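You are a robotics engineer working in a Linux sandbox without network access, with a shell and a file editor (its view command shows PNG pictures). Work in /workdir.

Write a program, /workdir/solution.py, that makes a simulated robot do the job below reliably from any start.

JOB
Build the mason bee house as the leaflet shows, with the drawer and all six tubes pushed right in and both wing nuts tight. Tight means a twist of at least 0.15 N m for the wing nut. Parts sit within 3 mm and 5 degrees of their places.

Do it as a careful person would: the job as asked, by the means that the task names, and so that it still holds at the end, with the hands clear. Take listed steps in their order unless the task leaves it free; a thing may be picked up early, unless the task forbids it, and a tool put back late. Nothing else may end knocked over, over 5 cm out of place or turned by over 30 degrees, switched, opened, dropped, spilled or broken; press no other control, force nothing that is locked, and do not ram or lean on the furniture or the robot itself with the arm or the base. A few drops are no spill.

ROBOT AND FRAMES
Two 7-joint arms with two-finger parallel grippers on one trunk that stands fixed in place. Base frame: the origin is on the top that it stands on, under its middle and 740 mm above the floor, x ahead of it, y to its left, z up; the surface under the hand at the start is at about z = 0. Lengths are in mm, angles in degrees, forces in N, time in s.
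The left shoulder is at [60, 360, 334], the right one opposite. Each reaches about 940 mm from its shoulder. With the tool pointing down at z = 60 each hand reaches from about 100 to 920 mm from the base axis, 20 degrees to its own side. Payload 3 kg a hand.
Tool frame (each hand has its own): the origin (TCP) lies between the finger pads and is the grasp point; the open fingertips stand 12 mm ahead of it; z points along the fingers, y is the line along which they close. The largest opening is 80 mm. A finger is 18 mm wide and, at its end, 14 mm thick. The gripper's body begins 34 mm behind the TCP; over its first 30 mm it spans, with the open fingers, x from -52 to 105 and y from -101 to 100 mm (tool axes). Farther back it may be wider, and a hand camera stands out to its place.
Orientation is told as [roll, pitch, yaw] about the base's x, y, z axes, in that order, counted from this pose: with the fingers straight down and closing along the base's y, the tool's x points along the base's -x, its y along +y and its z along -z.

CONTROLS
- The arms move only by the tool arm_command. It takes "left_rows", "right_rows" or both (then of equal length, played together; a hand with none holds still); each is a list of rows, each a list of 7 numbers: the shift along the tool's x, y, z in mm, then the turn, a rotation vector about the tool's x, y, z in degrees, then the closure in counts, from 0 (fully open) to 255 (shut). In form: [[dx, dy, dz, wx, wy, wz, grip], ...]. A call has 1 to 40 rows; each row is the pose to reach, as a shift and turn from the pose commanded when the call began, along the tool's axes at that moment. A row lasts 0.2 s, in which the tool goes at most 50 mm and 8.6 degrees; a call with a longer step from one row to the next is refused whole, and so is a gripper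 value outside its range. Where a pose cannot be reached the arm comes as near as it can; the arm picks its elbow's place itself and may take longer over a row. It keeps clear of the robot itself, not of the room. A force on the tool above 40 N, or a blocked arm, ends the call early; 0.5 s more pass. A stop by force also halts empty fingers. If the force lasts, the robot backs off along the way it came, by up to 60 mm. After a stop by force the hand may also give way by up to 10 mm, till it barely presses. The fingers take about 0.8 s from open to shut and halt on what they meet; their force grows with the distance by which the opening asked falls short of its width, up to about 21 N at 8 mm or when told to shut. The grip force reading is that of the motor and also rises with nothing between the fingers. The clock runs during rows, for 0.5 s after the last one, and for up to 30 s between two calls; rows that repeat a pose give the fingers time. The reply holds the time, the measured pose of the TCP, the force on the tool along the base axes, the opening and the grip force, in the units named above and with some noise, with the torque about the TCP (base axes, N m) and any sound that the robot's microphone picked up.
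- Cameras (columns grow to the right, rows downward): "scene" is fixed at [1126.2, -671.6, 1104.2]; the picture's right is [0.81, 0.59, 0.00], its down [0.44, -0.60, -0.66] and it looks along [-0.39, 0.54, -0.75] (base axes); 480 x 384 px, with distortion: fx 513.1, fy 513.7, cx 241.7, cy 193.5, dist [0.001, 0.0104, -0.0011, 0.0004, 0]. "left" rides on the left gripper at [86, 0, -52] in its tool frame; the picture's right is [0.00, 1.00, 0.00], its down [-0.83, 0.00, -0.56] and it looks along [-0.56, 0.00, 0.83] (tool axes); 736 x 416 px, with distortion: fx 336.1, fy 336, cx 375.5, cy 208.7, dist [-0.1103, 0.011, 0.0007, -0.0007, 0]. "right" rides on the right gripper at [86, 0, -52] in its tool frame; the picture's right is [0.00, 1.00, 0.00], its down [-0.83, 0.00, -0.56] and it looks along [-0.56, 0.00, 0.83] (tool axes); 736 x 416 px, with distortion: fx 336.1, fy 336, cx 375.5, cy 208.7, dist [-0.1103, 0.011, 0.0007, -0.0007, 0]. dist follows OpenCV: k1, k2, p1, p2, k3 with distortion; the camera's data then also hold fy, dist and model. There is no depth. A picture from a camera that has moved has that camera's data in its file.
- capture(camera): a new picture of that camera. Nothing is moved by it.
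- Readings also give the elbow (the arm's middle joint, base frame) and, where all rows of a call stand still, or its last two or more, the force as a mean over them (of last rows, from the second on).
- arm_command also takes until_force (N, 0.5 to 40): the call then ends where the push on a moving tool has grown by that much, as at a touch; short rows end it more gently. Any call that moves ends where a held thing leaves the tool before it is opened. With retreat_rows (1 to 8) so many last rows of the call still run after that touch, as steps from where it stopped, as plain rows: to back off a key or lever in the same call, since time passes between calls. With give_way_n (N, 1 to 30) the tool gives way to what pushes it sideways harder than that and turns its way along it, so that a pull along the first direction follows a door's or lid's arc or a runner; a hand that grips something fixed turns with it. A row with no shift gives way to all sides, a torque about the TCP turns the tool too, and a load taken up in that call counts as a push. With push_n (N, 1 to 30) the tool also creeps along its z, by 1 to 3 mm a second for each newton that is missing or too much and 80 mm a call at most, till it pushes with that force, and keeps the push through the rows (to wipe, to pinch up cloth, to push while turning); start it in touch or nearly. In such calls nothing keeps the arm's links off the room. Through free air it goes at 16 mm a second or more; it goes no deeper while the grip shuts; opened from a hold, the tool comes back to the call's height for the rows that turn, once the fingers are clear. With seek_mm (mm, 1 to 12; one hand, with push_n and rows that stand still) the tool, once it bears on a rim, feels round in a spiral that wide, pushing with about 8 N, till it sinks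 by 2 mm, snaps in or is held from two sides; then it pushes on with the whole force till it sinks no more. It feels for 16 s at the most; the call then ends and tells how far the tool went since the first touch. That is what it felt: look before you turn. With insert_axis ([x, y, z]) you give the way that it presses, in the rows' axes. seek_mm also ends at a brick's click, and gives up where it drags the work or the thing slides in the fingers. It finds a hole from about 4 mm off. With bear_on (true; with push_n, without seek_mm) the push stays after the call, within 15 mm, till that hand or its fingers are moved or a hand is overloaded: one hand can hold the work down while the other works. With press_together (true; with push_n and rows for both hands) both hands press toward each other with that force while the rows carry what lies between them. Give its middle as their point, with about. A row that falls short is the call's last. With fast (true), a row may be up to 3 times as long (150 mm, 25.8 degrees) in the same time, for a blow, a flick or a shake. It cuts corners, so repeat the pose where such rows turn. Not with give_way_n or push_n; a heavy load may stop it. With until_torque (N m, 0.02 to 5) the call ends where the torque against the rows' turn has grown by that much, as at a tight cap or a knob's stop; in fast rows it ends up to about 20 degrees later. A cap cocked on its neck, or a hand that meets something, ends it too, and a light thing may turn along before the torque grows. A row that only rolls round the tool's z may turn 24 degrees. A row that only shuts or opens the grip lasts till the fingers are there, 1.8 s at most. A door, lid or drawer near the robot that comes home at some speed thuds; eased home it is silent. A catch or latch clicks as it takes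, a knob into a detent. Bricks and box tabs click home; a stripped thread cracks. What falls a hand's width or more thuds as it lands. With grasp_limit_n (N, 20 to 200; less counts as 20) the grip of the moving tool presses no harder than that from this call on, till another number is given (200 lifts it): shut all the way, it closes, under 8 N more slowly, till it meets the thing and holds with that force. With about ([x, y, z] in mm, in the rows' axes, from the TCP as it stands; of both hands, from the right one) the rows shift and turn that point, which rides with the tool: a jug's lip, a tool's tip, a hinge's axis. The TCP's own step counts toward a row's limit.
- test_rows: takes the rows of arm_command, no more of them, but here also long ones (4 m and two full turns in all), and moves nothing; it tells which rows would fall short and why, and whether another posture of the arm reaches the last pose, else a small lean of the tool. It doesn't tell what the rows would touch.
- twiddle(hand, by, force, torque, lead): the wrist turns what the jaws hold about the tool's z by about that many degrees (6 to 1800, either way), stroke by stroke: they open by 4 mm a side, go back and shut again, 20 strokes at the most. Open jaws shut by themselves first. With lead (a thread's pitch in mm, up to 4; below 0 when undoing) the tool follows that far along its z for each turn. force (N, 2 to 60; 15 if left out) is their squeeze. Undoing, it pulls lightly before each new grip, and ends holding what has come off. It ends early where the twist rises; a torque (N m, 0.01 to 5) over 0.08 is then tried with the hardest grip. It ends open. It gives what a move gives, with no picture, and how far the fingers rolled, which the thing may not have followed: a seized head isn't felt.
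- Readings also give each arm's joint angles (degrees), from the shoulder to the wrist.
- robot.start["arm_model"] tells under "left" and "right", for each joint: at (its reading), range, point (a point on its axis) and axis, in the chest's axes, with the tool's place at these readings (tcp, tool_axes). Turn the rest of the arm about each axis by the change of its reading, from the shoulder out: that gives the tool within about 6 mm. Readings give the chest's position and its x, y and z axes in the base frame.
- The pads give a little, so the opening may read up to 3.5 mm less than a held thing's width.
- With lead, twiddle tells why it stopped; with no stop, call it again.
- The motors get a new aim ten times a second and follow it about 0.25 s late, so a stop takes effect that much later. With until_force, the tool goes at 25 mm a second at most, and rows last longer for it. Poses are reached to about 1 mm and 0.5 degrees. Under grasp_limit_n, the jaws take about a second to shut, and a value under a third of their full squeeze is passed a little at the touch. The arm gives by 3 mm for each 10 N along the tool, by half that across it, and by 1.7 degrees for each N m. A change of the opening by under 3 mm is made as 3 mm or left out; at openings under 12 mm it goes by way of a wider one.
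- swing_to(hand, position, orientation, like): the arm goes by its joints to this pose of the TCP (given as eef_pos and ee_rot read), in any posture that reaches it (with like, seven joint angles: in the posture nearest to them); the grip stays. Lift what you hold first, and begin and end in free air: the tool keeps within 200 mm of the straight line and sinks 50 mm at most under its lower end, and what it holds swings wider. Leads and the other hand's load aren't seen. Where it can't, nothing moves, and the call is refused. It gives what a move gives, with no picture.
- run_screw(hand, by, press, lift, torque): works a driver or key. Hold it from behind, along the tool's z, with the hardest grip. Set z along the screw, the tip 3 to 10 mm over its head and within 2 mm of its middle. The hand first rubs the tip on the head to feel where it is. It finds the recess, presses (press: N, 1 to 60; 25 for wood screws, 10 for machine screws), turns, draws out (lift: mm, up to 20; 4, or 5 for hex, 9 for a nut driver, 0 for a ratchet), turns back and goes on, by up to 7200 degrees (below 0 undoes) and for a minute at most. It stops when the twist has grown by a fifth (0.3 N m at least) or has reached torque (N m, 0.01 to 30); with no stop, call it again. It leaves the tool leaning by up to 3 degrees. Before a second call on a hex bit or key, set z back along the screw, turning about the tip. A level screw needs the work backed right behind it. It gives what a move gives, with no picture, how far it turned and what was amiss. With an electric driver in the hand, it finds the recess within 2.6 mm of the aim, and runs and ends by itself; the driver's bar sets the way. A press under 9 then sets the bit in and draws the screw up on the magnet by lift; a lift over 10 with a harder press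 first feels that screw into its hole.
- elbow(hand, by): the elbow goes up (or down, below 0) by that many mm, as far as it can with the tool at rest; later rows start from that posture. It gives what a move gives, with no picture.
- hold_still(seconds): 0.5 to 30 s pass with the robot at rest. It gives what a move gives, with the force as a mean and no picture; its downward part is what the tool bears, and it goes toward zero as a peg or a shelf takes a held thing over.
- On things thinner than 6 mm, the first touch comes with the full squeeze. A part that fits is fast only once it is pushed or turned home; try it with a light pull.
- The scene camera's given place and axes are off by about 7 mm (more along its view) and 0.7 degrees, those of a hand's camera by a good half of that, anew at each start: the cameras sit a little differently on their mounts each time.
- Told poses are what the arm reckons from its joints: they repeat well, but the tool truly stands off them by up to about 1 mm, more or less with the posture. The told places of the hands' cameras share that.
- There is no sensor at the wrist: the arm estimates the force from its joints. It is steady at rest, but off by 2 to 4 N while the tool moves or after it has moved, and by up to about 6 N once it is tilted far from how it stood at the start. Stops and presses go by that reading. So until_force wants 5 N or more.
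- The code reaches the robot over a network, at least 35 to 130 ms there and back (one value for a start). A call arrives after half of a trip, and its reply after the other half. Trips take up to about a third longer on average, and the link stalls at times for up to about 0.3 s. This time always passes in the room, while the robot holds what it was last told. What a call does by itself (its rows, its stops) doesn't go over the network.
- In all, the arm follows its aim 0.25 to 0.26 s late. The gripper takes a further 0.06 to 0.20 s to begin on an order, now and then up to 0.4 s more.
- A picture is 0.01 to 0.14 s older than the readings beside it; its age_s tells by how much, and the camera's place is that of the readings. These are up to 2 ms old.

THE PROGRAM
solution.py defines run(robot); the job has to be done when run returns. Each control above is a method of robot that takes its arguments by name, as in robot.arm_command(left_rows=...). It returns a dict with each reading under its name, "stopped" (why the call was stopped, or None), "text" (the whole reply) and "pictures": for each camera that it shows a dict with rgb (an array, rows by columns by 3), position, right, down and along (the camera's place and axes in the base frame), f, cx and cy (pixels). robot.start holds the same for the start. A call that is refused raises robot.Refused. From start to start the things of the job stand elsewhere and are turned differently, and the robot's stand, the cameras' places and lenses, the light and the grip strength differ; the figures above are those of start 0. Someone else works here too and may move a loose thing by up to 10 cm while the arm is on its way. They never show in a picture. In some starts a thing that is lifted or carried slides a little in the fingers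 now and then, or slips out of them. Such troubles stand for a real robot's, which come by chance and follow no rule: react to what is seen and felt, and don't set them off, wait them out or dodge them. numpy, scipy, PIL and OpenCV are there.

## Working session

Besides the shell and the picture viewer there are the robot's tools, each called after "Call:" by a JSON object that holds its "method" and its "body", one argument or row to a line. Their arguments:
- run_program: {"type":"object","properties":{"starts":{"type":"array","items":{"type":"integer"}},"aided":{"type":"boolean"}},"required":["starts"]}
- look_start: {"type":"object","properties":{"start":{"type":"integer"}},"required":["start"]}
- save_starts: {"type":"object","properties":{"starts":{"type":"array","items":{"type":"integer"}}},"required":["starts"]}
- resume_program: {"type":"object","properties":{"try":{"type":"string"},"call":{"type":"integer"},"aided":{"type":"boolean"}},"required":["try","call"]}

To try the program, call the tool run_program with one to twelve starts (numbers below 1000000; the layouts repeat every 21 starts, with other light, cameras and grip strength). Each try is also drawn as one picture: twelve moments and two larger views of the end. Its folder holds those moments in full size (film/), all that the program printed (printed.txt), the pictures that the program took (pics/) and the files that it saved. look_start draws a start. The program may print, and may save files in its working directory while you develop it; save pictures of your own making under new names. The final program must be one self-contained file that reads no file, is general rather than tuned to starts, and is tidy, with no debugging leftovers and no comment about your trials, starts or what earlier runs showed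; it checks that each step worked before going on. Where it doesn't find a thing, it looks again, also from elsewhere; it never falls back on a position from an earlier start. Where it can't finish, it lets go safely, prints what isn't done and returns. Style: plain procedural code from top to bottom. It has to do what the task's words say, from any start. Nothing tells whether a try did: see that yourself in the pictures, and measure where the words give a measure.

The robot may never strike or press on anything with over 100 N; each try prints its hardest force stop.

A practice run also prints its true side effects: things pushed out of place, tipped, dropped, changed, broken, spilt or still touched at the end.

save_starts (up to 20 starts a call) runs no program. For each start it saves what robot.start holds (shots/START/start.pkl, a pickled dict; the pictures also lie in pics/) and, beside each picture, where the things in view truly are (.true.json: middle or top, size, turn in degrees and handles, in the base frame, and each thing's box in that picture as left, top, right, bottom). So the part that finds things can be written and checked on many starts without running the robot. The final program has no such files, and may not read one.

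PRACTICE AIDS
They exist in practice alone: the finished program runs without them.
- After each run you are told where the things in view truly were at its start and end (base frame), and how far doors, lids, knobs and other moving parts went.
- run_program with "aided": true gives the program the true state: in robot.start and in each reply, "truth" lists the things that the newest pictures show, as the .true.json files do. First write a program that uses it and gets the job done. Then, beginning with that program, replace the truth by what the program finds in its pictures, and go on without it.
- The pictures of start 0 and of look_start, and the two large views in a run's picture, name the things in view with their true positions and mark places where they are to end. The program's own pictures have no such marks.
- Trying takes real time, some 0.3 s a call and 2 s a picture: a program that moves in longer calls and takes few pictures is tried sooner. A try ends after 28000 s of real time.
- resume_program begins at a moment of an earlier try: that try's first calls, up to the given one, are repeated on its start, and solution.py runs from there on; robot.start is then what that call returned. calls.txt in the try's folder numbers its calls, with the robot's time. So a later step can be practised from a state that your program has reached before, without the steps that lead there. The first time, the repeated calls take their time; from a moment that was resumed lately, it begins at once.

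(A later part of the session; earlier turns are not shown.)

View /tmp/m1.png

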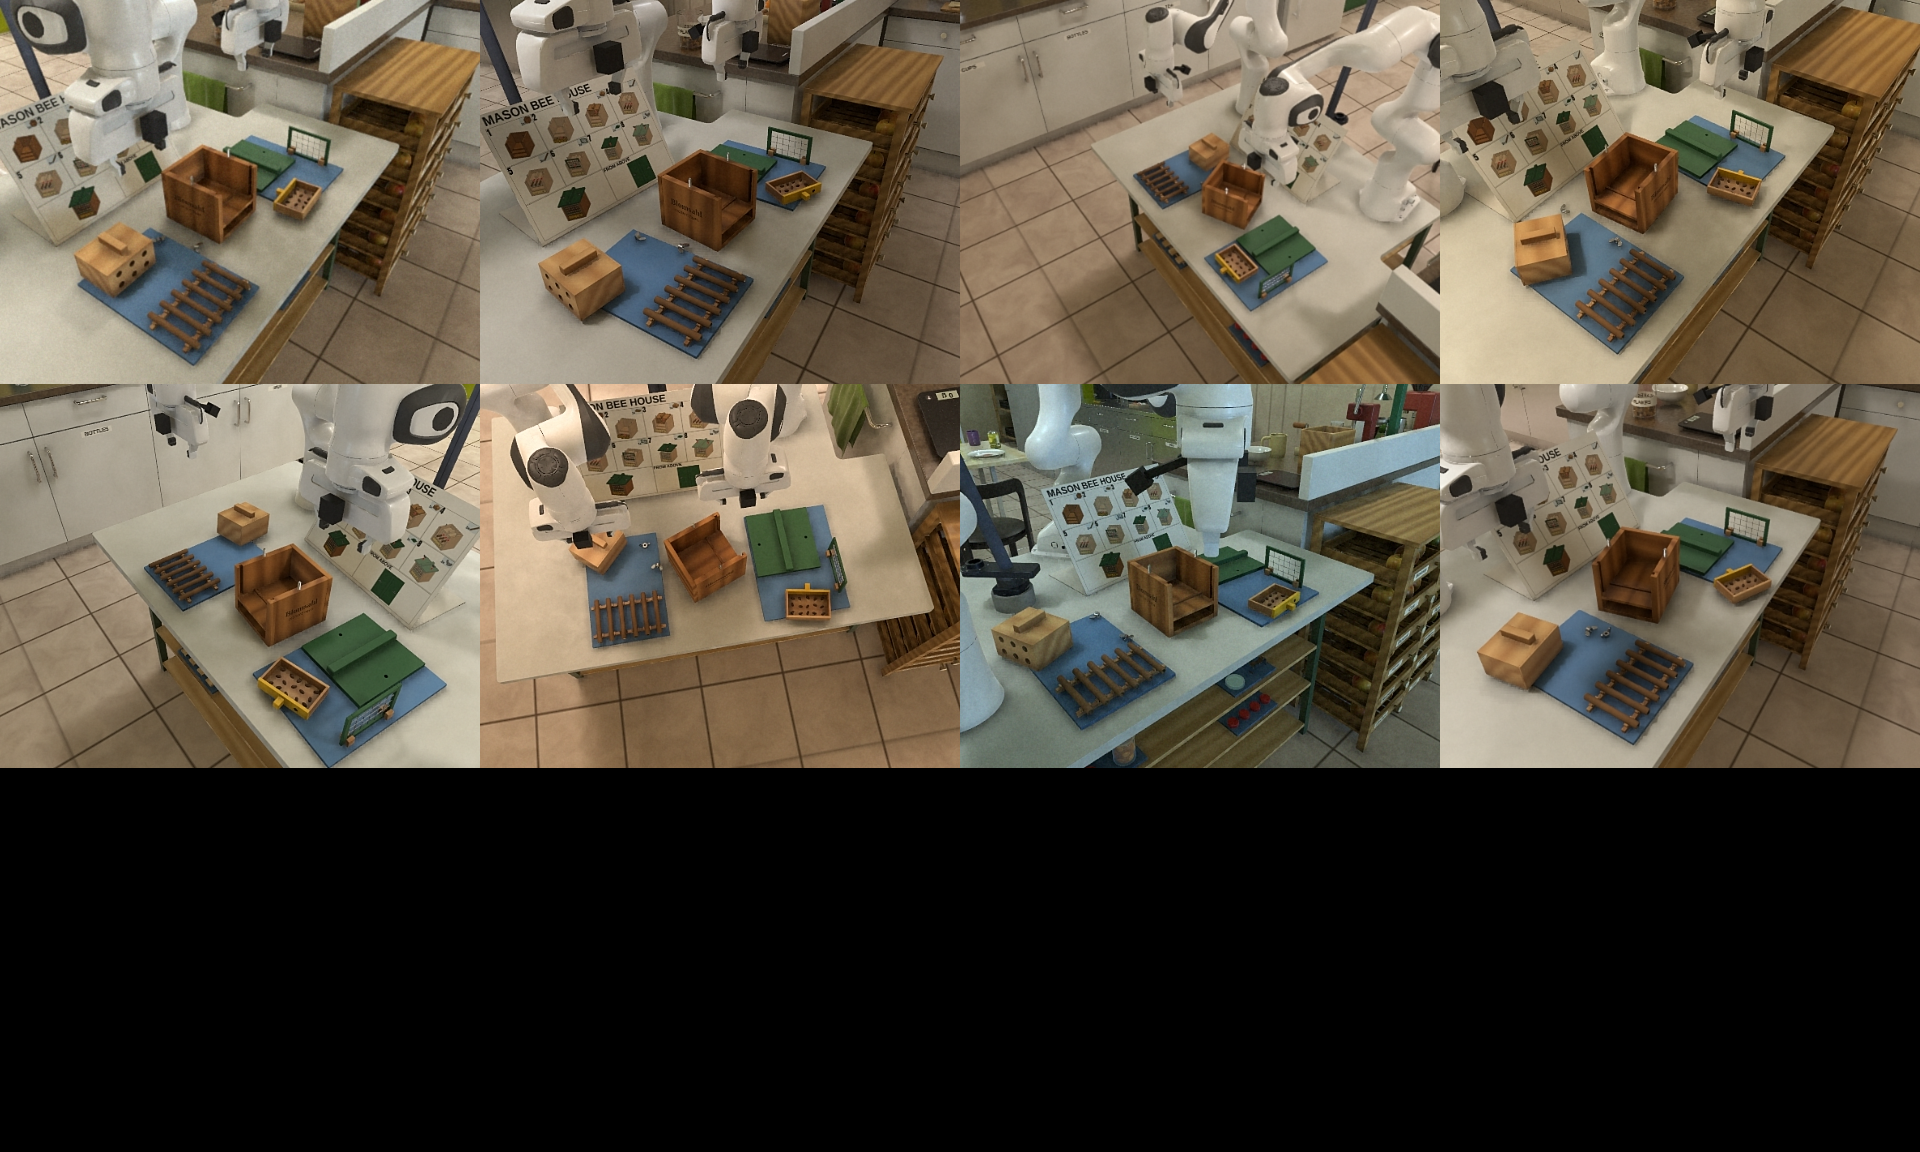

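Call:
{"method": "look_start", "body": {
  "start": 20
}}

```text
time_s: 0.0
left_eef_pos: [479.5, 74.7, 371.9]
left_ee_rot: [0.0, 0.1, 0.0]
left_ft_force: [0.0, 0.0, 0.0]
left_wrist_torque: [0.0, 0.0, 0.0]
left_finger_gap: 80.1
left_grip_force: 0.1
left_joint angles: [26.8, -8.5, 7.1, 122.3, 1.1, 66.3, 33.4]
left_elbow: [86.1, 335.9, 659.0]
right_eef_pos: [453.7, -255.7, 365.2]
right_ee_rot: [0.0, 0.0, 0.0]
right_ft_force: [0.0, 0.0, 0.0]
right_wrist_torque: [0.0, 0.0, 0.0]
right_finger_gap: 80.1
right_grip_force: 0.1
right_joint angles: [5.9, -26.3, 8.0, 140.2, 3.9, 66.0, 11.6]
right_elbow: [-8.2, -355.2, 653.1]
chest position: [0.0, 0.0, 334.0]
chest axes: [[1.0, -0.0002, 0.0], [0.0002, 1.0, 0.0], [0.0, 0.0, 1.0]]
pictures: runs/002_start20/pics/000_scene.png, runs/002_start20/pics/000_right.png, runs/002_start20/pics/000_left.png
```

Call:
{"method": "save_starts", "body": {
  "starts": [20,21,39,60,22,23]
}}

```text
shots/20: start.pkl, pics/000_scene.true.json, pics/000_right.true.json, pics/000_left.true.json
shots/21: start.pkl, pics/000_scene.true.json, pics/000_right.true.json, pics/000_left.true.json
shots/39: start.pkl, pics/000_scene.true.json, pics/000_right.true.json, pics/000_left.true.json
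shots/60: start.pkl, pics/000_scene.true.json, pics/000_right.true.json, pics/000_left.true.json
shots/22: start.pkl, pics/000_scene.true.json, pics/000_right.true.json, pics/000_left.true.json
shots/23: start.pkl, pics/000_scene.true.json, pics/000_right.true.json, pics/000_left.true.json
```

```bash
cd /workdir; python3 - <<'E'
import json,pickle
for i in [18,20,21,39,60]:
    d=pickle.load(open(f'/workdir/shots/{i}/start.pkl','rb'))
    print(i,d['left_eef_pos'],d['left_ee_rot'],d['right_eef_pos'],d['right_ee_rot'],d['pictures']['scene']['position'],d['pictures']['left']['f'],d['pictures']['left']['cx'],d['pictures']['left']['dist'])
    seen=set();s=''
    for c in ['scene','left','right']:
      t=json.load(open(f'/workdir/shots/{i}/pics/000_{c}.true.json'))['things']
      for x in t:
        key=(x['name'],tuple(x['centre']))
        if key in seen: continue
        seen.add(key)
        s+=f"{x['name']}:{int(x['centre'][0])},{int(x['centre'][1])},{int(x['centre'][2])} y{int(x['yaw'])} t{x['tilt']} | "
    print(s)
E
mkdir -p dev; cat > dev/base0.py <<'E'
import numpy as np
from scipy.spatial.transform import Rotation as Rot
R0=np.diag([-1.,1.,-1.])
def rpy(r,p,y): return Rot.from_euler('xyz',[r,p,y],degrees=True).as_matrix()@R0
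def to_rpy(R): return Rot.from_matrix(R@R0.T).as_euler('xyz',degrees=True)
S={}
def note(r): S['r']=r; return r
def pose(h):
    r=S['r']; return np.array(r[h+'_eef_pos']), rpy(*r[h+'_ee_rot'])
def move(robot,h,p,R,grip=0,step=40,**k):
    p0,Rc=pose(h)
    d=Rc.T@(np.array(p,float)-p0); w=Rot.from_matrix(Rc.T@R).as_rotvec(degrees=True)
    n=int(max(1,np.ceil(np.linalg.norm(d)/step),np.ceil(np.linalg.norm(w)/8)))
    rows=[[*(d*i/n),*(w*i/n),grip] for i in range(1,n+1)]
    return note(robot.arm_command(**{h+'_rows':rows},**k))
def look_R(along,up=(0,0,1)):
    a=np.array(along,float); a/=np.linalg.norm(a)
    right=np.cross(a,up); right/=np.linalg.norm(right); down=np.cross(a,right)
    C=np.array([[0,1,0],[-.8265,0,-.5629],[-.5629,0,.8265]]).T
    return np.array([right,down,a]).T@C.T
def look_pose(cam,target,up=(0,0,1)):
    R=look_R(np.array(target,float)-cam,up)
    return np.array(cam)-R@np.array([86,0,-52.]),R
E
cat dev/base0.py > solution.py; cat >> solution.py <<'E'
def run(robot):
    note(robot.start)
    r=move(robot,'right',[450,-400,400],rpy(0,0,0)); print(r['text']); print(r.keys())
    n=np.array([np.cos(np.radians(4))*.85,np.sin(np.radians(4))*.85,.52])
    c=np.array([220,73,133.]); u=np.array([-np.sin(np.radians(4)),np.cos(np.radians(4)),0]); v=np.cross(n,u)
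    print(v)
    for (a,b,d) in [(0,20,330),(-130,50,190),(0,50,190),(130,50,190),(130,-50,190),(-130,-50,190)]:
        t=c+a*u+b*v
        cam=t+n*d+np.array([0,0,50])
        p,R=look_pose(cam,t)
        print(p,to_rpy(R))
        try:
            r=note(robot.swing_to(hand='left',position=list(p),orientation=list(to_rpy(R)))); print(r['text'])
            r=robot.capture(camera='left'); print(r['text'],r.keys())
        except robot.Refused as e: print('refused',e)
E
```

```text
18 [536.2, 63.5, 300.5] [0.0, 0.1, 0.1] [516.2, -400.1, 366.7] [0.0, 0.0, 0.2] [ 525.4 -930.4  565.7] 336.1 375.5 [-0.1103  0.011   0.0007 -0.0007  0.    ]
bee house shell:417,-22,78 y43 t0 | cocoon drawer:679,11,21 y50 t0 | nest block:137,-201,50 y-25 t0 | nest tube:267,-345,22 y45 t0 | nest tube:290,-322,22 y45 t0 | nest tube:313,-300,22 y45 t0 | nest tube:335,-277,22 y45 t0 | nest tube:358,-254,22 y45 t0 | nest tube:380,-232,22 y45 t0 | bird guard:711,152,52 y135 t0 | bee house roof:540,238,22 y130 t0 | wing nut:322,-153,15 y173 t90 | wing nut:230,-67,15 y-107 t90 | bee roof board:605,117,13 y45 t0 | bee house leaflet:232,268,133 y51 t0 | 
20 [479.5, 74.7, 371.9] [0.0, 0.1, 0.0] [453.7, -255.7, 365.2] [0.0, 0.0, 0.0] [ 973.  -707.7  684.5] 336.1 375.5 [-0.1103  0.011   0.0007 -0.0007  0.    ]
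bee house shell:523,-35,78 y94 t0 | cocoon drawer:653,132,21 y92 t0 | nest block:468,-349,50 y41 t0 | nest tube:633,-355,22 y90 t0 | nest tube:633,-323,22 y90 t0 | nest tube:633,-291,22 y90 t0 | nest tube:633,-259,22 y90 t0 | nest tube:633,-227,22 y90 t0 | nest tube:633,-195,22 y90 t0 | bird guard:588,310,52 y-180 t0 | bee house roof:477,185,22 y90 t0 | wing nut:512,-177,15 y134 t90 | wing nut:374,-169,7 y56 t90 | nest tube board:545,-275,11 y90 t0 | bee roof board:538,210,13 y90 t0 | bee house leaflet:200,27,133 y102 t0 | 
21 [514.2, 178.4, 359.0] [0.0, 0.0, 0.0] [598.5, -343.7, 326.3] [0.0, 0.0, 0.0] [1330.6 -609.4  996.7] 336.1 375.5 [-0.1103  0.011   0.0007 -0.0007  0.    ]
bee house shell:527,12,78 y-100 t0 | cocoon drawer:654,249,21 y93 t0 | nest block:381,-287,49 y114 t6 | nest tube:633,-305,22 y90 t0 | nest tube:633,-273,22 y90 t0 | nest tube:633,-241,22 y90 t0 | nest tube:633,-209,22 y90 t0 | nest tube:633,-177,22 y90 t0 | nest tube:633,-145,22 y90 t0 | bird guard:595,362,52 y178 t0 | bee house roof:479,241,22 y88 t0 | wing nut:532,-121,15 y128 t90 | wing nut:368,-159,7 y114 t90 | nest tube board:545,-225,11 y90 t0 | bee roof board:541,264,13 y88 t0 | bee house leaflet:201,73,133 y94 t0 | 
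39 [608.3, 136.0, 316.8] [0.0, 0.0, 0.0] [572.9, -367.2, 354.4] [0.0, 0.0, 0.0] [ 305.3 -788.3  788.1] 336.1 375.5 [-0.1103  0.011   0.0007 -0.0007  0.    ]
bee house shell:417,-22,78 y43 t0 | cocoon drawer:679,11,21 y50 t0 | nest block:137,-201,50 y-25 t0 | nest tube:267,-345,22 y45 t0 | nest tube:290,-322,22 y45 t0 | nest tube:313,-300,22 y45 t0 | nest tube:335,-277,22 y45 t0 | nest tube:358,-254,22 y45 t0 | nest tube:380,-232,22 y45 t0 | bird guard:711,152,52 y135 t0 | bee house roof:540,238,22 y130 t0 | wing nut:322,-153,15 y173 t90 | wing nut:230,-67,15 y-107 t90 | bee roof board:605,117,13 y45 t0 | 
60 [603.7, 94.8, 305.6] [0.0, -0.1, 0.0] [451.8, -302.7, 343.7] [0.0, 0.0, 0.0] [ 299.3 -850.2  699.6] 336.1 375.5 [-0.1103  0.011   0.0007 -0.0007  0.    ]
bee house shell:417,-22,78 y43 t0 | cocoon drawer:679,11,21 y50 t0 | nest block:137,-201,50 y-25 t0 | nest tube:267,-345,22 y45 t0 | nest tube:290,-322,22 y45 t0 | nest tube:313,-300,22 y45 t0 | nest tube:335,-277,22 y45 t0 | nest tube:358,-254,22 y45 t0 | nest tube:380,-232,22 y45 t0 | bird guard:711,152,52 y135 t0 | bee house roof:540,238,22 y130 t0 | wing nut:322,-153,15 y173 t90 | wing nut:230,-67,15 y-107 t90 | bee roof board:605,117,13 y45 t0 | nest tube board:262,-226,11 y45 t0 | 
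```

Call:
{"method": "run_program", "body": {
  "starts": [0],
  "aided": true
}}

```text
start 0: the program ran to its end; ended at 11 s after 13 calls; force stops 1, the hardest at 69 N; side effects: none; picture: runs/004_start0/film.png
truly, at the start (base frame, mm): bee house shell middle [527.0, 12.0, 78.0], turned -100.0 degrees; cocoon drawer middle [654.0, 249.0, 21.0], turned 93.0 degrees; nest block middle [381.0, -287.0, 49.0], turned 114.0 degrees; nest tube middle [633.0, -305.0, 22.0], turned 90.0 degrees; nest tube middle [633.0, -273.0, 22.0], turned 90.0 degrees; nest tube middle [633.0, -241.0, 22.0], turned 90.0 degrees; nest tube middle [633.0, -209.0, 22.0], turned 90.0 degrees; nest tube middle [633.0, -177.0, 22.0], turned 90.0 degrees; nest tube middle [633.0, -145.0, 22.0], turned 90.0 degrees; bird guard middle [595.0, 362.0, 52.0], turned 178.0 degrees; bee house roof middle [479.0, 241.0, 22.0], turned 88.0 degrees; wing nut middle [532.0, -121.0, 15.0], turned 128.0 degrees; wing nut middle [368.0, -159.0, 7.0], turned 114.0 degrees; bee roof board middle [541.0, 264.0, 13.0], turned 88.0 degrees; nest tube board middle [545.0, -225.0, 11.0], turned 90.0 degrees; bee house leaflet middle [201.0, 73.0, 133.0], turned 94.0 degrees
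truly, at the end (base frame, mm): bee house shell middle [533.0, 1.0, 78.0], turned -98.0 degrees; cocoon drawer middle [654.0, 249.0, 21.0], turned 93.0 degrees; nest block middle [381.0, -287.0, 49.0], turned 114.0 degrees; nest tube middle [633.0, -305.0, 22.0], turned 90.0 degrees; nest tube middle [633.0, -273.0, 22.0], turned 90.0 degrees; nest tube middle [633.0, -241.0, 22.0], turned 90.0 degrees; nest tube middle [633.0, -209.0, 22.0], turned 90.0 degrees; nest tube middle [633.0, -177.0, 22.0], turned 90.0 degrees; nest tube middle [633.0, -145.0, 22.0], turned 90.0 degrees; bird guard middle [595.0, 362.0, 52.0], turned 178.0 degrees; bee house roof middle [479.0, 241.0, 22.0], turned 88.0 degrees; wing nut middle [532.0, -121.0, 15.0], turned 128.0 degrees; wing nut middle [368.0, -159.0, 7.0], turned 114.0 degrees; bee house leaflet middle [201.0, 73.0, 133.0], turned 94.0 degrees; bee roof board middle [541.0, 264.0, 13.0], turned 88.0 degrees; nest tube board middle [545.0, -225.0, 11.0], turned 90.0 degrees
eft_wrist_torque: [-0.22, 0.2, 0.6]
left_finger_gap: 79.9
left_grip_force: 0.1
left_joint angles: [18.7, 15.9, -3.7, 129.3, 21.4, 114.6, 11.3]
left_elbow: [218.0, 312.1, 615.0]
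right_eef_pos: [450.3, -399.8, 399.9]
right_ee_rot: [0.0, 0.0, 0.0]
right_ft_force: [-0.1, 0.0, 1.1]
right_wrist_torque: [-0.03, 0.04, -0.03]
right_finger_gap: 79.9
right_grip_force: 0.0
right_joint angles: [-0.5, -30.0, -4.5, 138.2, -2.4, 71.8, -3.7]
right_elbow: [-26.9, -365.9, 648.9]
chest position: [0.2, -0.0, 334.1]
chest axes: [[1.0, 0.0001, 0.0], [-0.0001, 1.0, 0.0], [0.0, 0.0, 1.0]]
taken dict_keys(['stopped', 'text', 'taken', 'truth', 'pictures'])
[359.18963416 213.05053412 146.62892263] [-1.98784668e-14  8.16010981e+01  4.00000000e+00]
time_s: 9.9
left_eef_pos: [359.7, 213.3, 146.6]
left_ee_rot: [0.9, 81.5, 4.8]
left_ft_force: [-2.6, 3.0, 2.0]
left_wrist_torque: [-0.27, 0.03, 0.56]
left_finger_gap: 79.9
left_grip_force: 0.0
left_joint angles: [13.3, 33.0, 0.4, 117.0, 18.5, 110.1, 9.6]
left_elbow: [295.2, 303.9, 553.8]
right_eef_pos: [450.0, -400.1, 399.8]
right_ee_rot: [0.0, 0.0, 0.0]
right_ft_force: [-0.5, -0.4, 0.8]
right_wrist_torque: [0.04, 0.0, -0.04]
right_finger_gap: 79.9
right_grip_force: 0.0
right_joint angles: [-0.5, -30.1, -4.6, 138.2, -2.4, 71.8, -3.7]
right_elbow: [-26.9, -365.9, 648.9]
chest position: [0.2, -0.0, 334.1]
chest axes: [[1.0, 0.0, 0.0], [0.0, 1.0, 0.0], [0.0, 0.0, 1.0]]
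taken dict_keys(['stopped', 'text', 'taken', 'truth', 'pictures'])
[377.32631734 -46.31611894 146.62892263] [-9.54166404e-15  8.16010981e+01  4.00000000e+00]
time_s: 11.2
left_eef_pos: [376.2, 149.9, 140.0]
left_ee_rot: [0.6, 79.5, 3.6]
left_ft_force: [-1.8, 2.3, 0.4]
left_wrist_torque: [-0.18, 0.15, 0.46]
left_finger_gap: 79.9
left_grip_force: 0.0
left_joint angles: [14.2, 36.8, 5.9, 110.4, 22.0, 109.0, 15.5]
left_elbow: [304.9, 289.2, 538.0]
right_eef_pos: [449.9, -399.9, 399.9]
right_ee_rot: [0.0, 0.0, 0.0]
right_ft_force: [-0.1, -0.6, -0.2]
right_wrist_torque: [0.05, 0.1, -0.06]
right_finger_gap: 79.9
right_grip_force: 0.1
right_joint angles: [-0.5, -30.1, -4.5, 138.2, -2.4, 71.8, -3.7]
right_elbow: [-26.9, -365.9, 648.9]
chest position: [0.2, -0.0, 334.1]
chest axes: [[1.0, -0.0001, 0.0], [0.0001, 1.0, 0.0], [0.0, 0.0, 1.0]]
stops so far: 1, the hardest at 69 N
stopped (left hand): the force on the tool passed its limit at 69 N (the readings are from after the stop); the commanded pose is now the measured one
taken dict_keys(['stopped', 'text', 'taken', 'truth', 'pictures'])
```

```bash
cd /workdir; ls runs/004_start0 runs/004_start0/pics; cat runs/004_start0/calls.txt; python3 -c "
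from PIL import Image
import glob
fs=sorted(glob.glob('runs/004_start0/pics/*left.png'));print(fs)
W=Image.new('RGB',(736*2,416*4))
for i,f in enumerate(fs[-7:]): W.paste(Image.open(f),((i%2)*736,(i//2)*416))
W.save('/tmp/a.png')
"
```

```text
runs/004_start0:
calls.txt
film
film.png
pics
printed.txt
solution.py

runs/004_start0/pics:
000_left.json
000_left.png
000_right.json
000_right.png
000_scene.json
000_scene.png
003_left.json
003_left.png
006_left.json
006_left.png
008_left.json
008_left.png
010_left.json
010_left.png
012_left.json
012_left.png
015_left.json
015_left.png
1 1.5 s arm_command
2 4.1 s swing_to
3 4.2 s capture
4 5.7 s swing_to
5 5.8 s capture
6 7.2 s swing_to
7 7.3 s capture
8 8.5 s swing_to
9 8.6 s capture
10 9.9 s swing_to
11 10.0 s capture
12 11.2 s swing_to
13 11.3 s capture
['runs/004_start0/pics/000_left.png', 'runs/004_start0/pics/003_left.png', 'runs/004_start0/pics/006_left.png', 'runs/004_start0/pics/008_left.png', 'runs/004_start0/pics/010_left.png', 'runs/004_start0/pics/012_left.png', 'runs/004_start0/pics/015_left.png']
```

View /tmp/a.png

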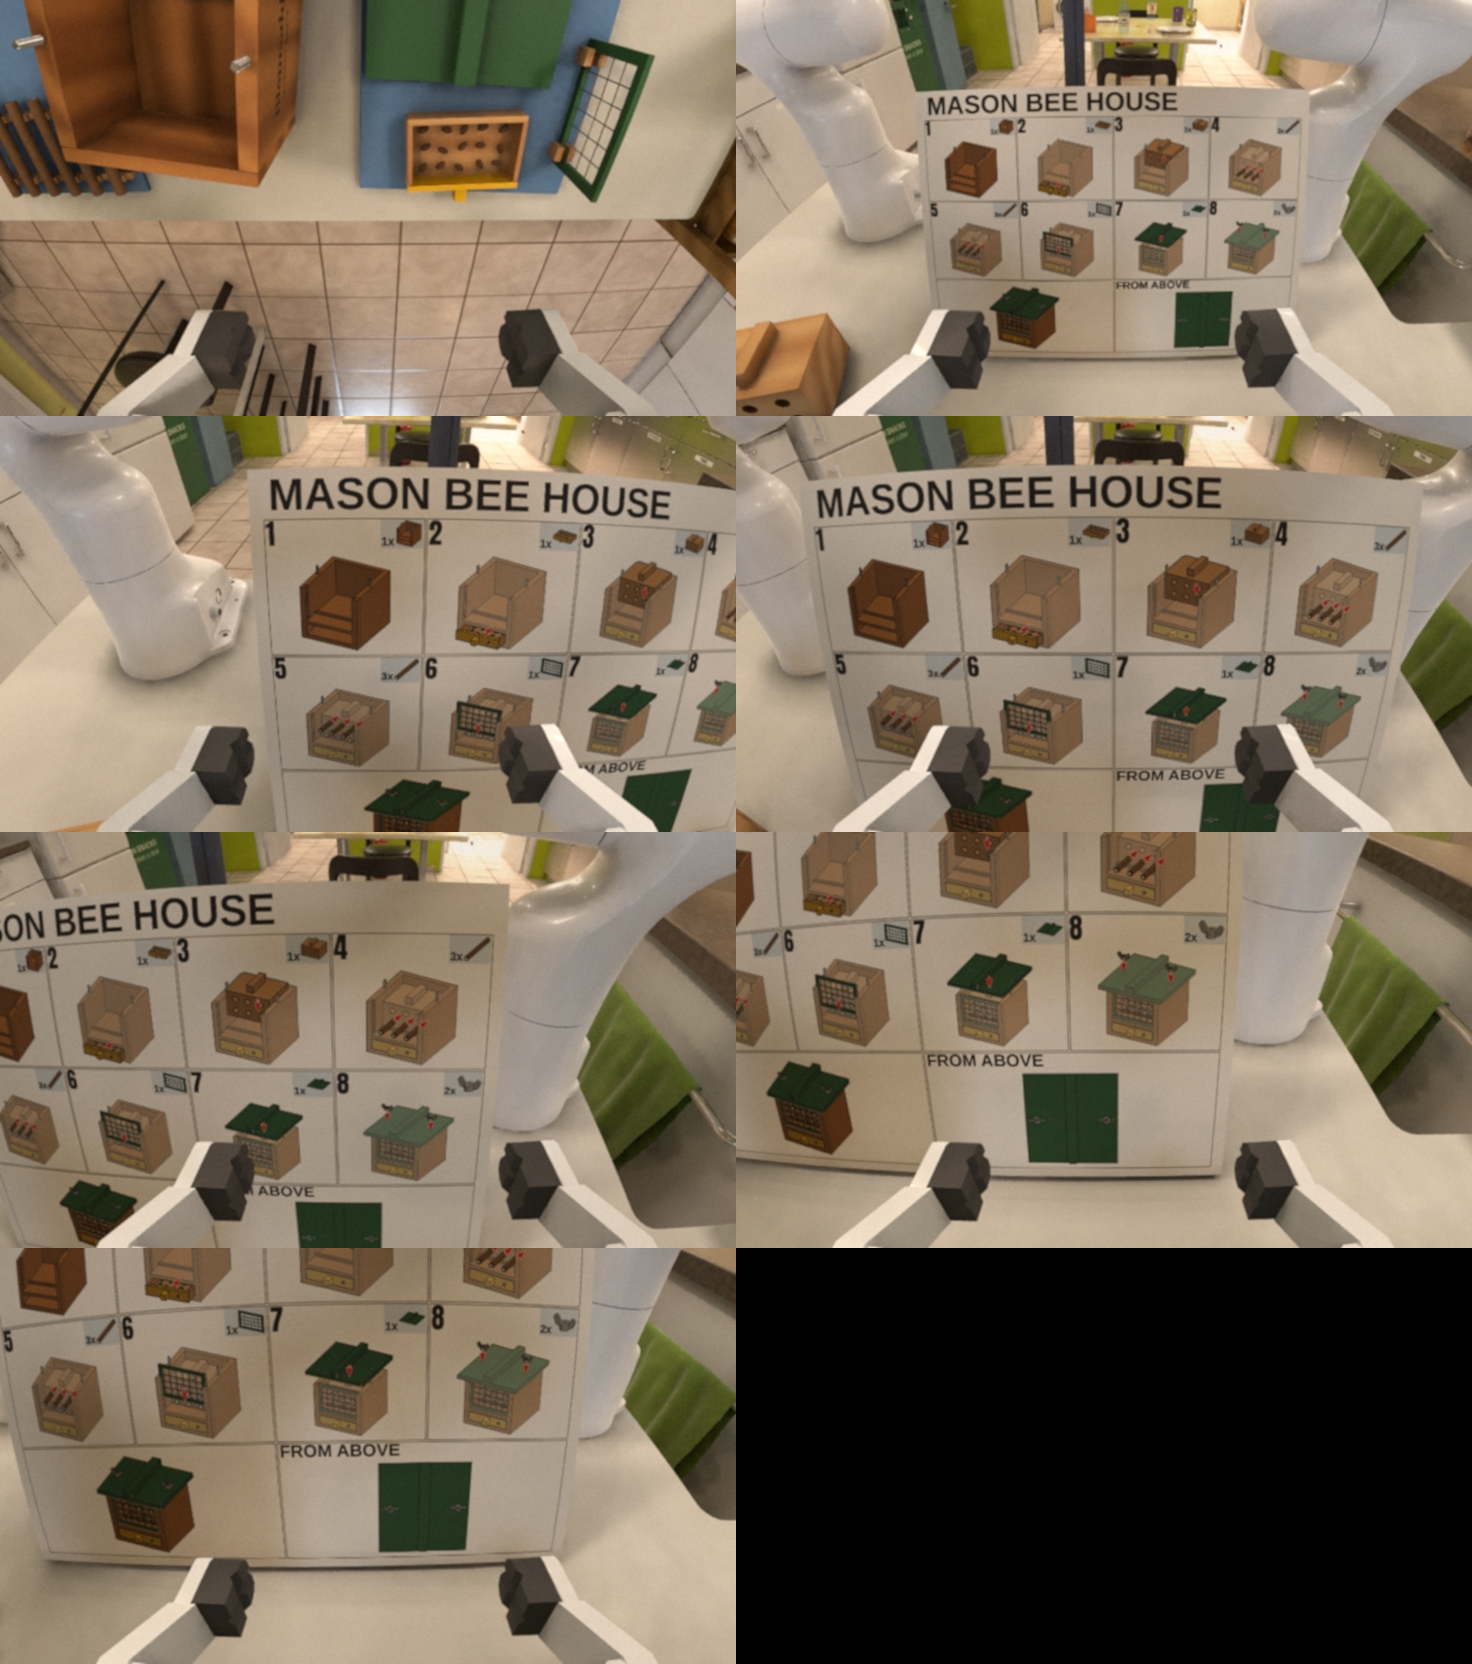

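```bash
cd /workdir; python3 -c "
from PIL import Image
p='runs/004_start0/pics/'
W=Image.new('RGB',(1800,1400))
W.paste(Image.open(p+'006_left.png').crop((270,100,720,240)).resize((1800,560),Image.LANCZOS),(0,0))
W.paste(Image.open(p+'015_left.png').crop((10,60,590,200)).resize((1800,434),Image.LANCZOS),(0,560))
W.paste(Image.open(p+'010_left.png').crop((360,120,470,240)).resize((372,406),Image.LANCZOS),(0,994))
W.paste(Image.open(p+'015_left.png').crop((80,200,210,310)).resize((480,406),Image.LANCZOS),(400,994))
W.paste(Image.open(p+'015_left.png').crop((360,200,490,310)).resize((480,406),Image.LANCZOS),(900,994))
W.save('/tmp/a.png')
"; head -c 2500 runs/004_start0/printed.txt
```

```text
time_s: 1.5
left_eef_pos: [587.9, 155.9, 290.2]
left_ee_rot: [0.0, -0.1, 0.0]
left_ft_force: [-0.6, -0.9, 0.2]
left_wrist_torque: [0.07, -0.02, -0.01]
left_finger_gap: 79.9
left_grip_force: 0.2
left_joint angles: [16.7, 5.5, 4.6, 118.1, -0.6, 56.4, 21.5]
left_elbow: [165.0, 322.1, 641.0]
right_eef_pos: [450.0, -400.0, 400.5]
right_ee_rot: [0.1, 0.0, 0.0]
right_ft_force: [0.3, 0.1, 0.5]
right_wrist_torque: [-0.05, 0.08, -0.02]
right_finger_gap: 79.9
right_grip_force: 0.0
right_joint angles: [-0.5, -30.1, -4.6, 138.1, -2.3, 71.8, -3.7]
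right_elbow: [-26.9, -365.9, 648.9]
right joints allow a turn about the tool's z of: [180.0, -260.0]
chest position: [0.2, -0.0, 334.1]
chest axes: [[1.0, -0.0001, 0.0], [0.0001, 1.0, 0.0], [0.0, 0.0, 1.0]]
dict_keys(['stopped', 'text', 'time_s', 'left_eef_pos', 'left_ee_rot', 'left_ft_force', 'left_wrist_torque', 'left_finger_gap', 'left_grip_force', 'left_joint angles', 'left_elbow', 'right_eef_pos', 'right_ee_rot', 'right_ft_force', 'right_wrist_torque', 'right_finger_gap', 'right_grip_force', 'right_joint angles', 'right_elbow', "right joints allow a turn about the tool's z of", 'chest position', 'chest axes', 'truth', 'pictures'])
[-0.51873331 -0.03627337  0.85      ]
[443.76139144  88.64692074 282.14243279] [5.96354003e-15 8.59480325e+01 4.00000000e+00]
time_s: 4.1
left_eef_pos: [443.2, 88.4, 282.2]
left_ee_rot: [-3.6, 85.9, 0.4]
left_ft_force: [-3.1, 2.6, -0.5]
left_wrist_torque: [-0.27, 0.17, 0.49]
left_finger_gap: 79.9
left_grip_force: 0.0
left_joint angles: [13.7, 38.3, 8.4, 88.2, 33.0, 132.0, 30.8]
left_elbow: [309.1, 287.2, 532.1]
right_eef_pos: [449.8, -400.0, 400.2]
right_ee_rot: [0.0, 0.0, 0.0]
right_ft_force: [0.0, 0.4, 1.0]
right_wrist_torque: [-0.05, 0.06, 0.0]
right_finger_gap: 79.9
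right_grip_force: 0.1
right_joint angles: [-0.5, -30.1, -4.5, 138.2, -2.4, 71.8, -3.7]
right_elbow: [-26.9, -365.9, 648.9]
chest position: [0.2, -0.0, 334.1]
chest axes: [[1.0, 0.0, 0.0], [0.0, 1.0, 0.0], [0.0, 0.0, 1.0]]
taken dict_keys(['stopped', 'text', 'taken', 'truth', 'pictures'])
[325.45298672 -49.94345558 231.62892263] [-9.54166404e-15  8.16010981e+01  4.00000000e+00]
time_s: 5.7
left_eef_pos: [325.2, -50.6, 231.5]
left_ee_rot: [-0.1, 81.8, 4.0]
left_ft_force: [-3.1, 3.4, 0.3]
left_wrist_torque: [-0.33, 0.16, 0.51]
left_finger_gap: 79.9
left_grip_force: 0.0
left_joint angles: [32.5, 34.2, 5.9, 101.3, 44.7, 113.1, 32.7]
left_elbow: [262.0, 221.0, 549.0]
right_eef_pos: [449.9, -399.9, 400.1]
right_ee_rot: [0.0, 0.0, 0.0]
r
```

View /tmp/a.png

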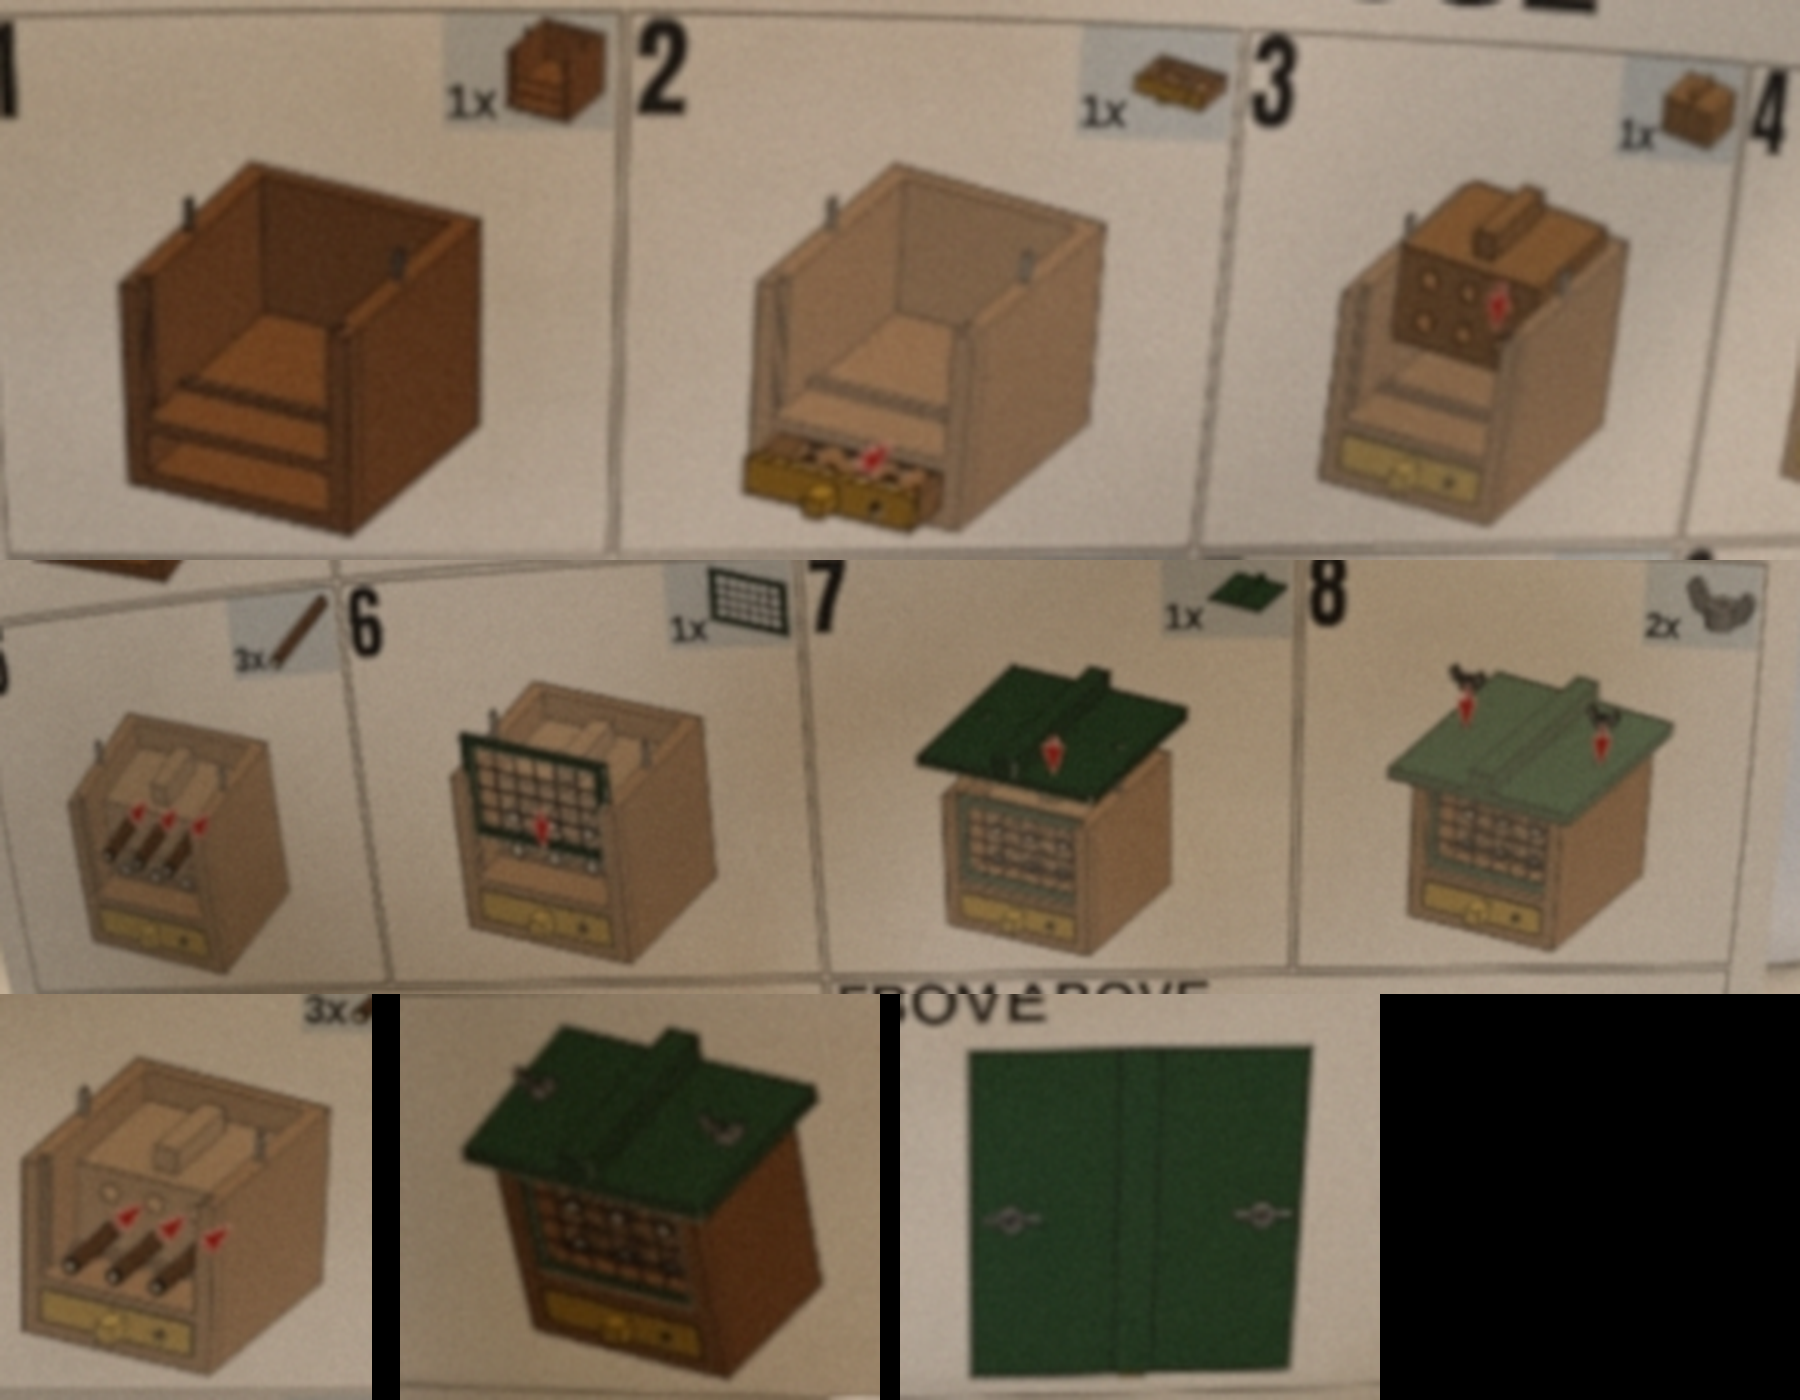

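```bash
cd /workdir; cat >> dev/base0.py <<'E'
def hand_pts():
    P=[]
    for z in (-34,-64,-100):
        for x in (-55,0,35):
            for y in (-102,-50,0,50,102): P.append((x,y,z))
        for y in (-25,25): P+= [(108,y,z),(70,y,z)]
    for y in (-54,54):
        for x in (-10,10): P.append((x,y,12))
    for z in (-130,-180,-230,-280,-330):
        for a in range(8): P.append((60*np.cos(a*.785),60*np.sin(a*.785),z))
    return np.array(P,float)
def clearance(p,R,things):
    W=hand_pts()@R.T+p
    best=W[:,2].min()
    for t in things:
        a=np.radians(t['yaw']); c,s=np.cos(a),np.sin(a)
        L=(W-np.array(t['centre']))@np.array([[c,-s,0],[s,c,0],[0,0,1]])
        d=np.linalg.norm(np.maximum(np.abs(L)-np.array(t['size'])/2,0),axis=1).min()
        best=min(best,d)
    return best
def view(robot,h,things,target,az,el,dist,aim=8):
    d=np.array([np.cos(np.radians(az))*np.cos(np.radians(el)),np.sin(np.radians(az))*np.cos(np.radians(el)),np.sin(np.radians(el))])
    e2=np.radians(el+aim)
    al=-np.array([np.cos(np.radians(az))*np.cos(e2),np.sin(np.radians(az))*np.cos(e2),np.sin(e2)])
    return view2(robot,h,things,np.array(target)+d*dist,az+180,el-aim)
def tool_R(heading,tilt):
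    return Rot.from_euler('z',heading,degrees=True).as_matrix()@rpy(0,-tilt,0)
def view2(robot,h,things,cam,heading,depression):
    R=tool_R(heading,55.7-depression)
    p=cam-R@np.array([86,0,-52.])
    c=clearance(p,R,things)
    if c<12: print('skip',cam,heading,c); return
    p0,Rc=pose(h)
    try:
        up=np.array([p0[0],p0[1],max(p0[2],300)])
        if p0[2]<295: move(robot,h,up,Rc)
        note(robot.swing_to(hand=h,position=[p[0],p[1],max(p[2],300)],orientation=list(to_rpy(R))))
        r=move(robot,h,p,R)
        r=note(robot.hold_still(seconds=0.5))
        c=robot.capture(camera=h)
        LOG.append((h,{k:v for k,v in r.items() if k!='pictures'},c['pictures'][h],c.get('truth')))
        print(len(LOG)-1,h,np.round(p),np.round(to_rpy(R)),r[h+'_eef_pos'],r['stopped'])
    except robot.Refused as e: print('refused',p,heading,e)
LOG=[]
def dump():
    import pickle
    pickle.dump(LOG,open('log.pkl','wb'))
E
cat dev/base0.py > solution.py; cat >> solution.py <<'E'
def run(robot):
    note(robot.start)
    T=robot.start['truth']
    if isinstance(T,dict): T=T['things']
    print(T[:3])
    T=T+[dict(name='leaf',centre=[200,0,133],size=[520,220,265],yaw=90)]
    g=lambda n:[np.array(t['centre'],float) for t in T if t['name']==n]
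    sh=g('bee house shell')[0]; bl=g('nest block')[0]; dr=g('cocoon drawer')[0]; gu=g('bird guard')[0]; ro=g('bee house roof')[0]
    move(robot,'left',[450,400,400],rpy(0,0,0))
    h='right'
    for az,el,d in [(-83,30,290),(-83,50,260),(-110,40,270),(-55,40,270),(-83,85,260),(180,60,260),(180,88,230)]:
        view(robot,h,T,sh,az,el,d)
    for az,el,d in [(54,45,200),(20,45,200),(180,50,200),(-130,45,200),(180,88,200)]:
        view(robot,h,T,bl,az,el,d)
    tu=np.array([633,-275,22.])
    for t,az,el,d in [(tu,180,88,200),(tu-[50,0,0],180,45,150),(tu+[50,0,0],0,55,150),(tu-[0,70,0],-90,45,170)]:
        view(robot,h,T,t,az,el,d)
    nu=g('wing nut')[0]
    for az,el,d in [(180,75,100),(-80,60,110),(-130,60,110),(0,65,110)]:
        view(robot,h,T,nu,az,el,d,aim=-5)
    p0,Rc=pose(h); move(robot,h,[p0[0],p0[1],350],Rc)
    note(robot.swing_to(hand=h,position=[450,-400,400],orientation=[0,0,0]))
    h='left'
    for t,az,el,d in [(dr,180,88,170),(dr,102,45,170),(dr,70,45,170),(dr,150,50,170),(gu,90,40,190),(gu,180,60,190),(gu,140,50,190),(ro,180,88,260),(ro,120,50,260),(ro,60,50,260),(sh,97,50,270),(sh,130,70,250)]:
        view(robot,h,T,t,az,el,d)
    p0,Rc=pose(h); move(robot,h,[p0[0],p0[1],350],Rc)
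    note(robot.swing_to(hand=h,position=[450,250,400],orientation=[0,0,0]))
    for yaw in (0,90,180):
        note(robot.swing_to(hand='right',position=[500,-100,350],orientation=[0,0,yaw]))
        R=tool_R(-90,55.7); p=np.array([500,200,400])-R@np.array([86,0,-52.])
        note(robot.swing_to(hand=h,position=list(p),orientation=list(to_rpy(R))))
        r=note(robot.hold_still(seconds=0.5)); c=robot.capture(camera=h)
        LOG.append((h,{k:v for k,v in r.items() if k!='pictures'},c['pictures'][h],c.get('truth')))
    dump()
E
```

```text
(no output)
```

Call:
{"method": "run_program", "body": {
  "starts": [15],
  "aided": true
}}

```text
start 15: the program ran to its end; ended at 190 s after 140 calls; force stops 0; side effects: none; picture: runs/005_start15/film.png
truly, at the start (base frame, mm): bee house shell middle [467.0, -57.0, 78.0], turned 7.0 degrees; cocoon drawer middle [645.0, 129.0, 21.0], turned -168.0 degrees; nest block middle [429.0, -313.0, 50.0], turned 144.0 degrees; nest tube middle [633.0, -355.0, 22.0], turned 90.0 degrees; nest tube middle [633.0, -323.0, 22.0], turned 90.0 degrees; nest tube middle [633.0, -291.0, 22.0], turned 90.0 degrees; nest tube middle [633.0, -259.0, 22.0], turned 90.0 degrees; nest tube middle [633.0, -227.0, 22.0], turned 90.0 degrees; nest tube middle [633.0, -195.0, 22.0], turned 90.0 degrees; bird guard middle [580.0, 314.0, 52.0], turned 178.0 degrees; bee house roof middle [464.0, 194.0, 22.0], turned 88.0 degrees; wing nut middle [525.0, -192.0, 15.0], turned 10.0 degrees; wing nut middle [350.0, -187.0, 7.0], turned 163.0 degrees; bee roof board middle [526.0, 216.0, 13.0], turned 88.0 degrees; nest tube board middle [545.0, -275.0, 11.0], turned 90.0 degrees
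truly, at the end (base frame, mm): bee house shell middle [467.0, -57.0, 78.0], turned 7.0 degrees; cocoon drawer middle [645.0, 129.0, 21.0], turned -168.0 degrees; nest block middle [429.0, -313.0, 50.0], turned 144.0 degrees; nest tube middle [633.0, -355.0, 22.0], turned 90.0 degrees; nest tube middle [633.0, -323.0, 22.0], turned 90.0 degrees; nest tube middle [633.0, -291.0, 22.0], turned 90.0 degrees; nest tube middle [633.0, -259.0, 22.0], turned 90.0 degrees; nest tube middle [633.0, -227.0, 22.0], turned 90.0 degrees; nest tube middle [633.0, -195.0, 22.0], turned 90.0 degrees; bird guard middle [580.0, 314.0, 52.0], turned 178.0 degrees; bee house roof middle [464.0, 194.0, 22.0], turned 88.0 degrees; wing nut middle [525.0, -192.0, 15.0], turned 10.0 degrees; wing nut middle [350.0, -187.0, 7.0], turned 163.0 degrees; nest tube board middle [545.0, -275.0, 11.0], turned 90.0 degrees; bee house leaflet middle [184.0, -81.0, 133.0], turned 92.0 degrees
truly, parts that move: kitchen scale tare button slides from 0 (shut) to 2 (open) mm: -0 at the start, -0 to -0 on the way, -0 at the end
op_z': [0.0, 156.0]}, {'name': 'cocoon drawer', 'centre': [645.0, 129.0, 21.0], 'size': [120.0, 100.0, 26.0], 'yaw': -168.0, 'tilt': 0, 'foot_top_z': [8.0, 34.0]}, {'name': 'nest block', 'centre': [429.0, -313.0, 50.0], 'size': [120.0, 100.0, 84.0], 'yaw': 144.0, 'tilt': 0, 'foot_top_z': [8.0, 92.0]}]
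0 right [ 485. -207.  227.] [ -0. -34.  97.] [485.3, -206.6, 227.3] None
1 right [ 476. -128.  247.] [  0. -14.  97.] [476.0, -127.8, 247.3] None
skip [ 396.25928984 -251.35850381  251.55265462] 70 8.857106391176401
2 right [ 528. -145.  239.] [  0. -24. 125.] [528.5, -144.5, 238.6] None
3 right [462. -19. 257.] [ 0. 21. 97.] [461.9, -18.1, 257.6] None
4 right [426. -57. 257.] [-0. -4. -0.] [425.7, -57.7, 257.0] None
5 right [516. -57. 225.] [ 0. 24. -0.] [515.9, -56.9, 225.1] None
6 right [ 454. -278.  170.] [   0.  -19. -126.] [454.3, -277.4, 170.1] None
7 right [ 470. -298.  170.] [   0.  -19. -160.] [469.3, -297.5, 169.6] None
8 right [ 396. -313.  173.] [  0. -14.  -0.] [396.0, -312.7, 173.3] None
9 right [ 401. -346.  170.] [ -0. -19.  50.] [401.5, -346.2, 169.2] None
10 right [ 479. -313.  167.] [ 0. 24. -0.] [478.8, -315.2, 166.8] None
11 right [ 683. -275.  139.] [ 0. 24. -0.] [683.1, -274.8, 139.6] None
skip [ 476.93398282 -275.          128.06601718] 360 11.962746385668737
12 right [ 676. -275.  106.] [  0.  -9. 180.] [676.1, -275.0, 106.8] None
13 right [ 633. -367.  121.] [  0. -19.  90.] [633.8, -367.0, 120.3] None
skip [ 499.11809549 -192.          111.59258263] 360 0.0
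skip [ 534.55064977 -246.16442642  110.26279442] 100 0.0
skip [ 489.64668147 -234.13244437  110.26279442] 50 0.0
skip [ 571.48800879 -192.          114.69385657] 180 0.0
14 left [696. 129. 108.] [ 0. 24. -0.] [696.8, 129.4, 107.7] None
15 left [640. 151. 120.] [  0. -19. -78.] [640.4, 151.3, 119.5] None
16 left [653. 150. 120.] [   0.  -19. -110.] [652.6, 148.7, 119.6] None
17 left [633. 136. 121.] [  0. -14. -30.] [632.7, 135.9, 121.4] None
18 left [580. 360. 161.] [  0. -24. -90.] [579.8, 360.5, 160.8] None
19 left [574. 314. 170.] [-0. -4. -0.] [573.9, 313.5, 170.8] None
20 left [560. 331. 167.] [  0. -14. -40.] [559.9, 331.0, 167.4] None
21 left [512. 194. 199.] [ 0. 24. -0.] [511.7, 195.2, 199.3] None
skip [380.43761074 338.7343038  221.17155521] 300 5.456493238283471
22 left [500. 256. 191.] [   0.  -14. -120.] [500.0, 256.0, 190.6] None
23 left [458.  20. 255.] [ -0. -14. -83.] [457.6, 19.9, 254.8] None
24 left [463. -53. 252.] [ -0.   6. -50.] [463.8, -52.5, 252.7] None
```

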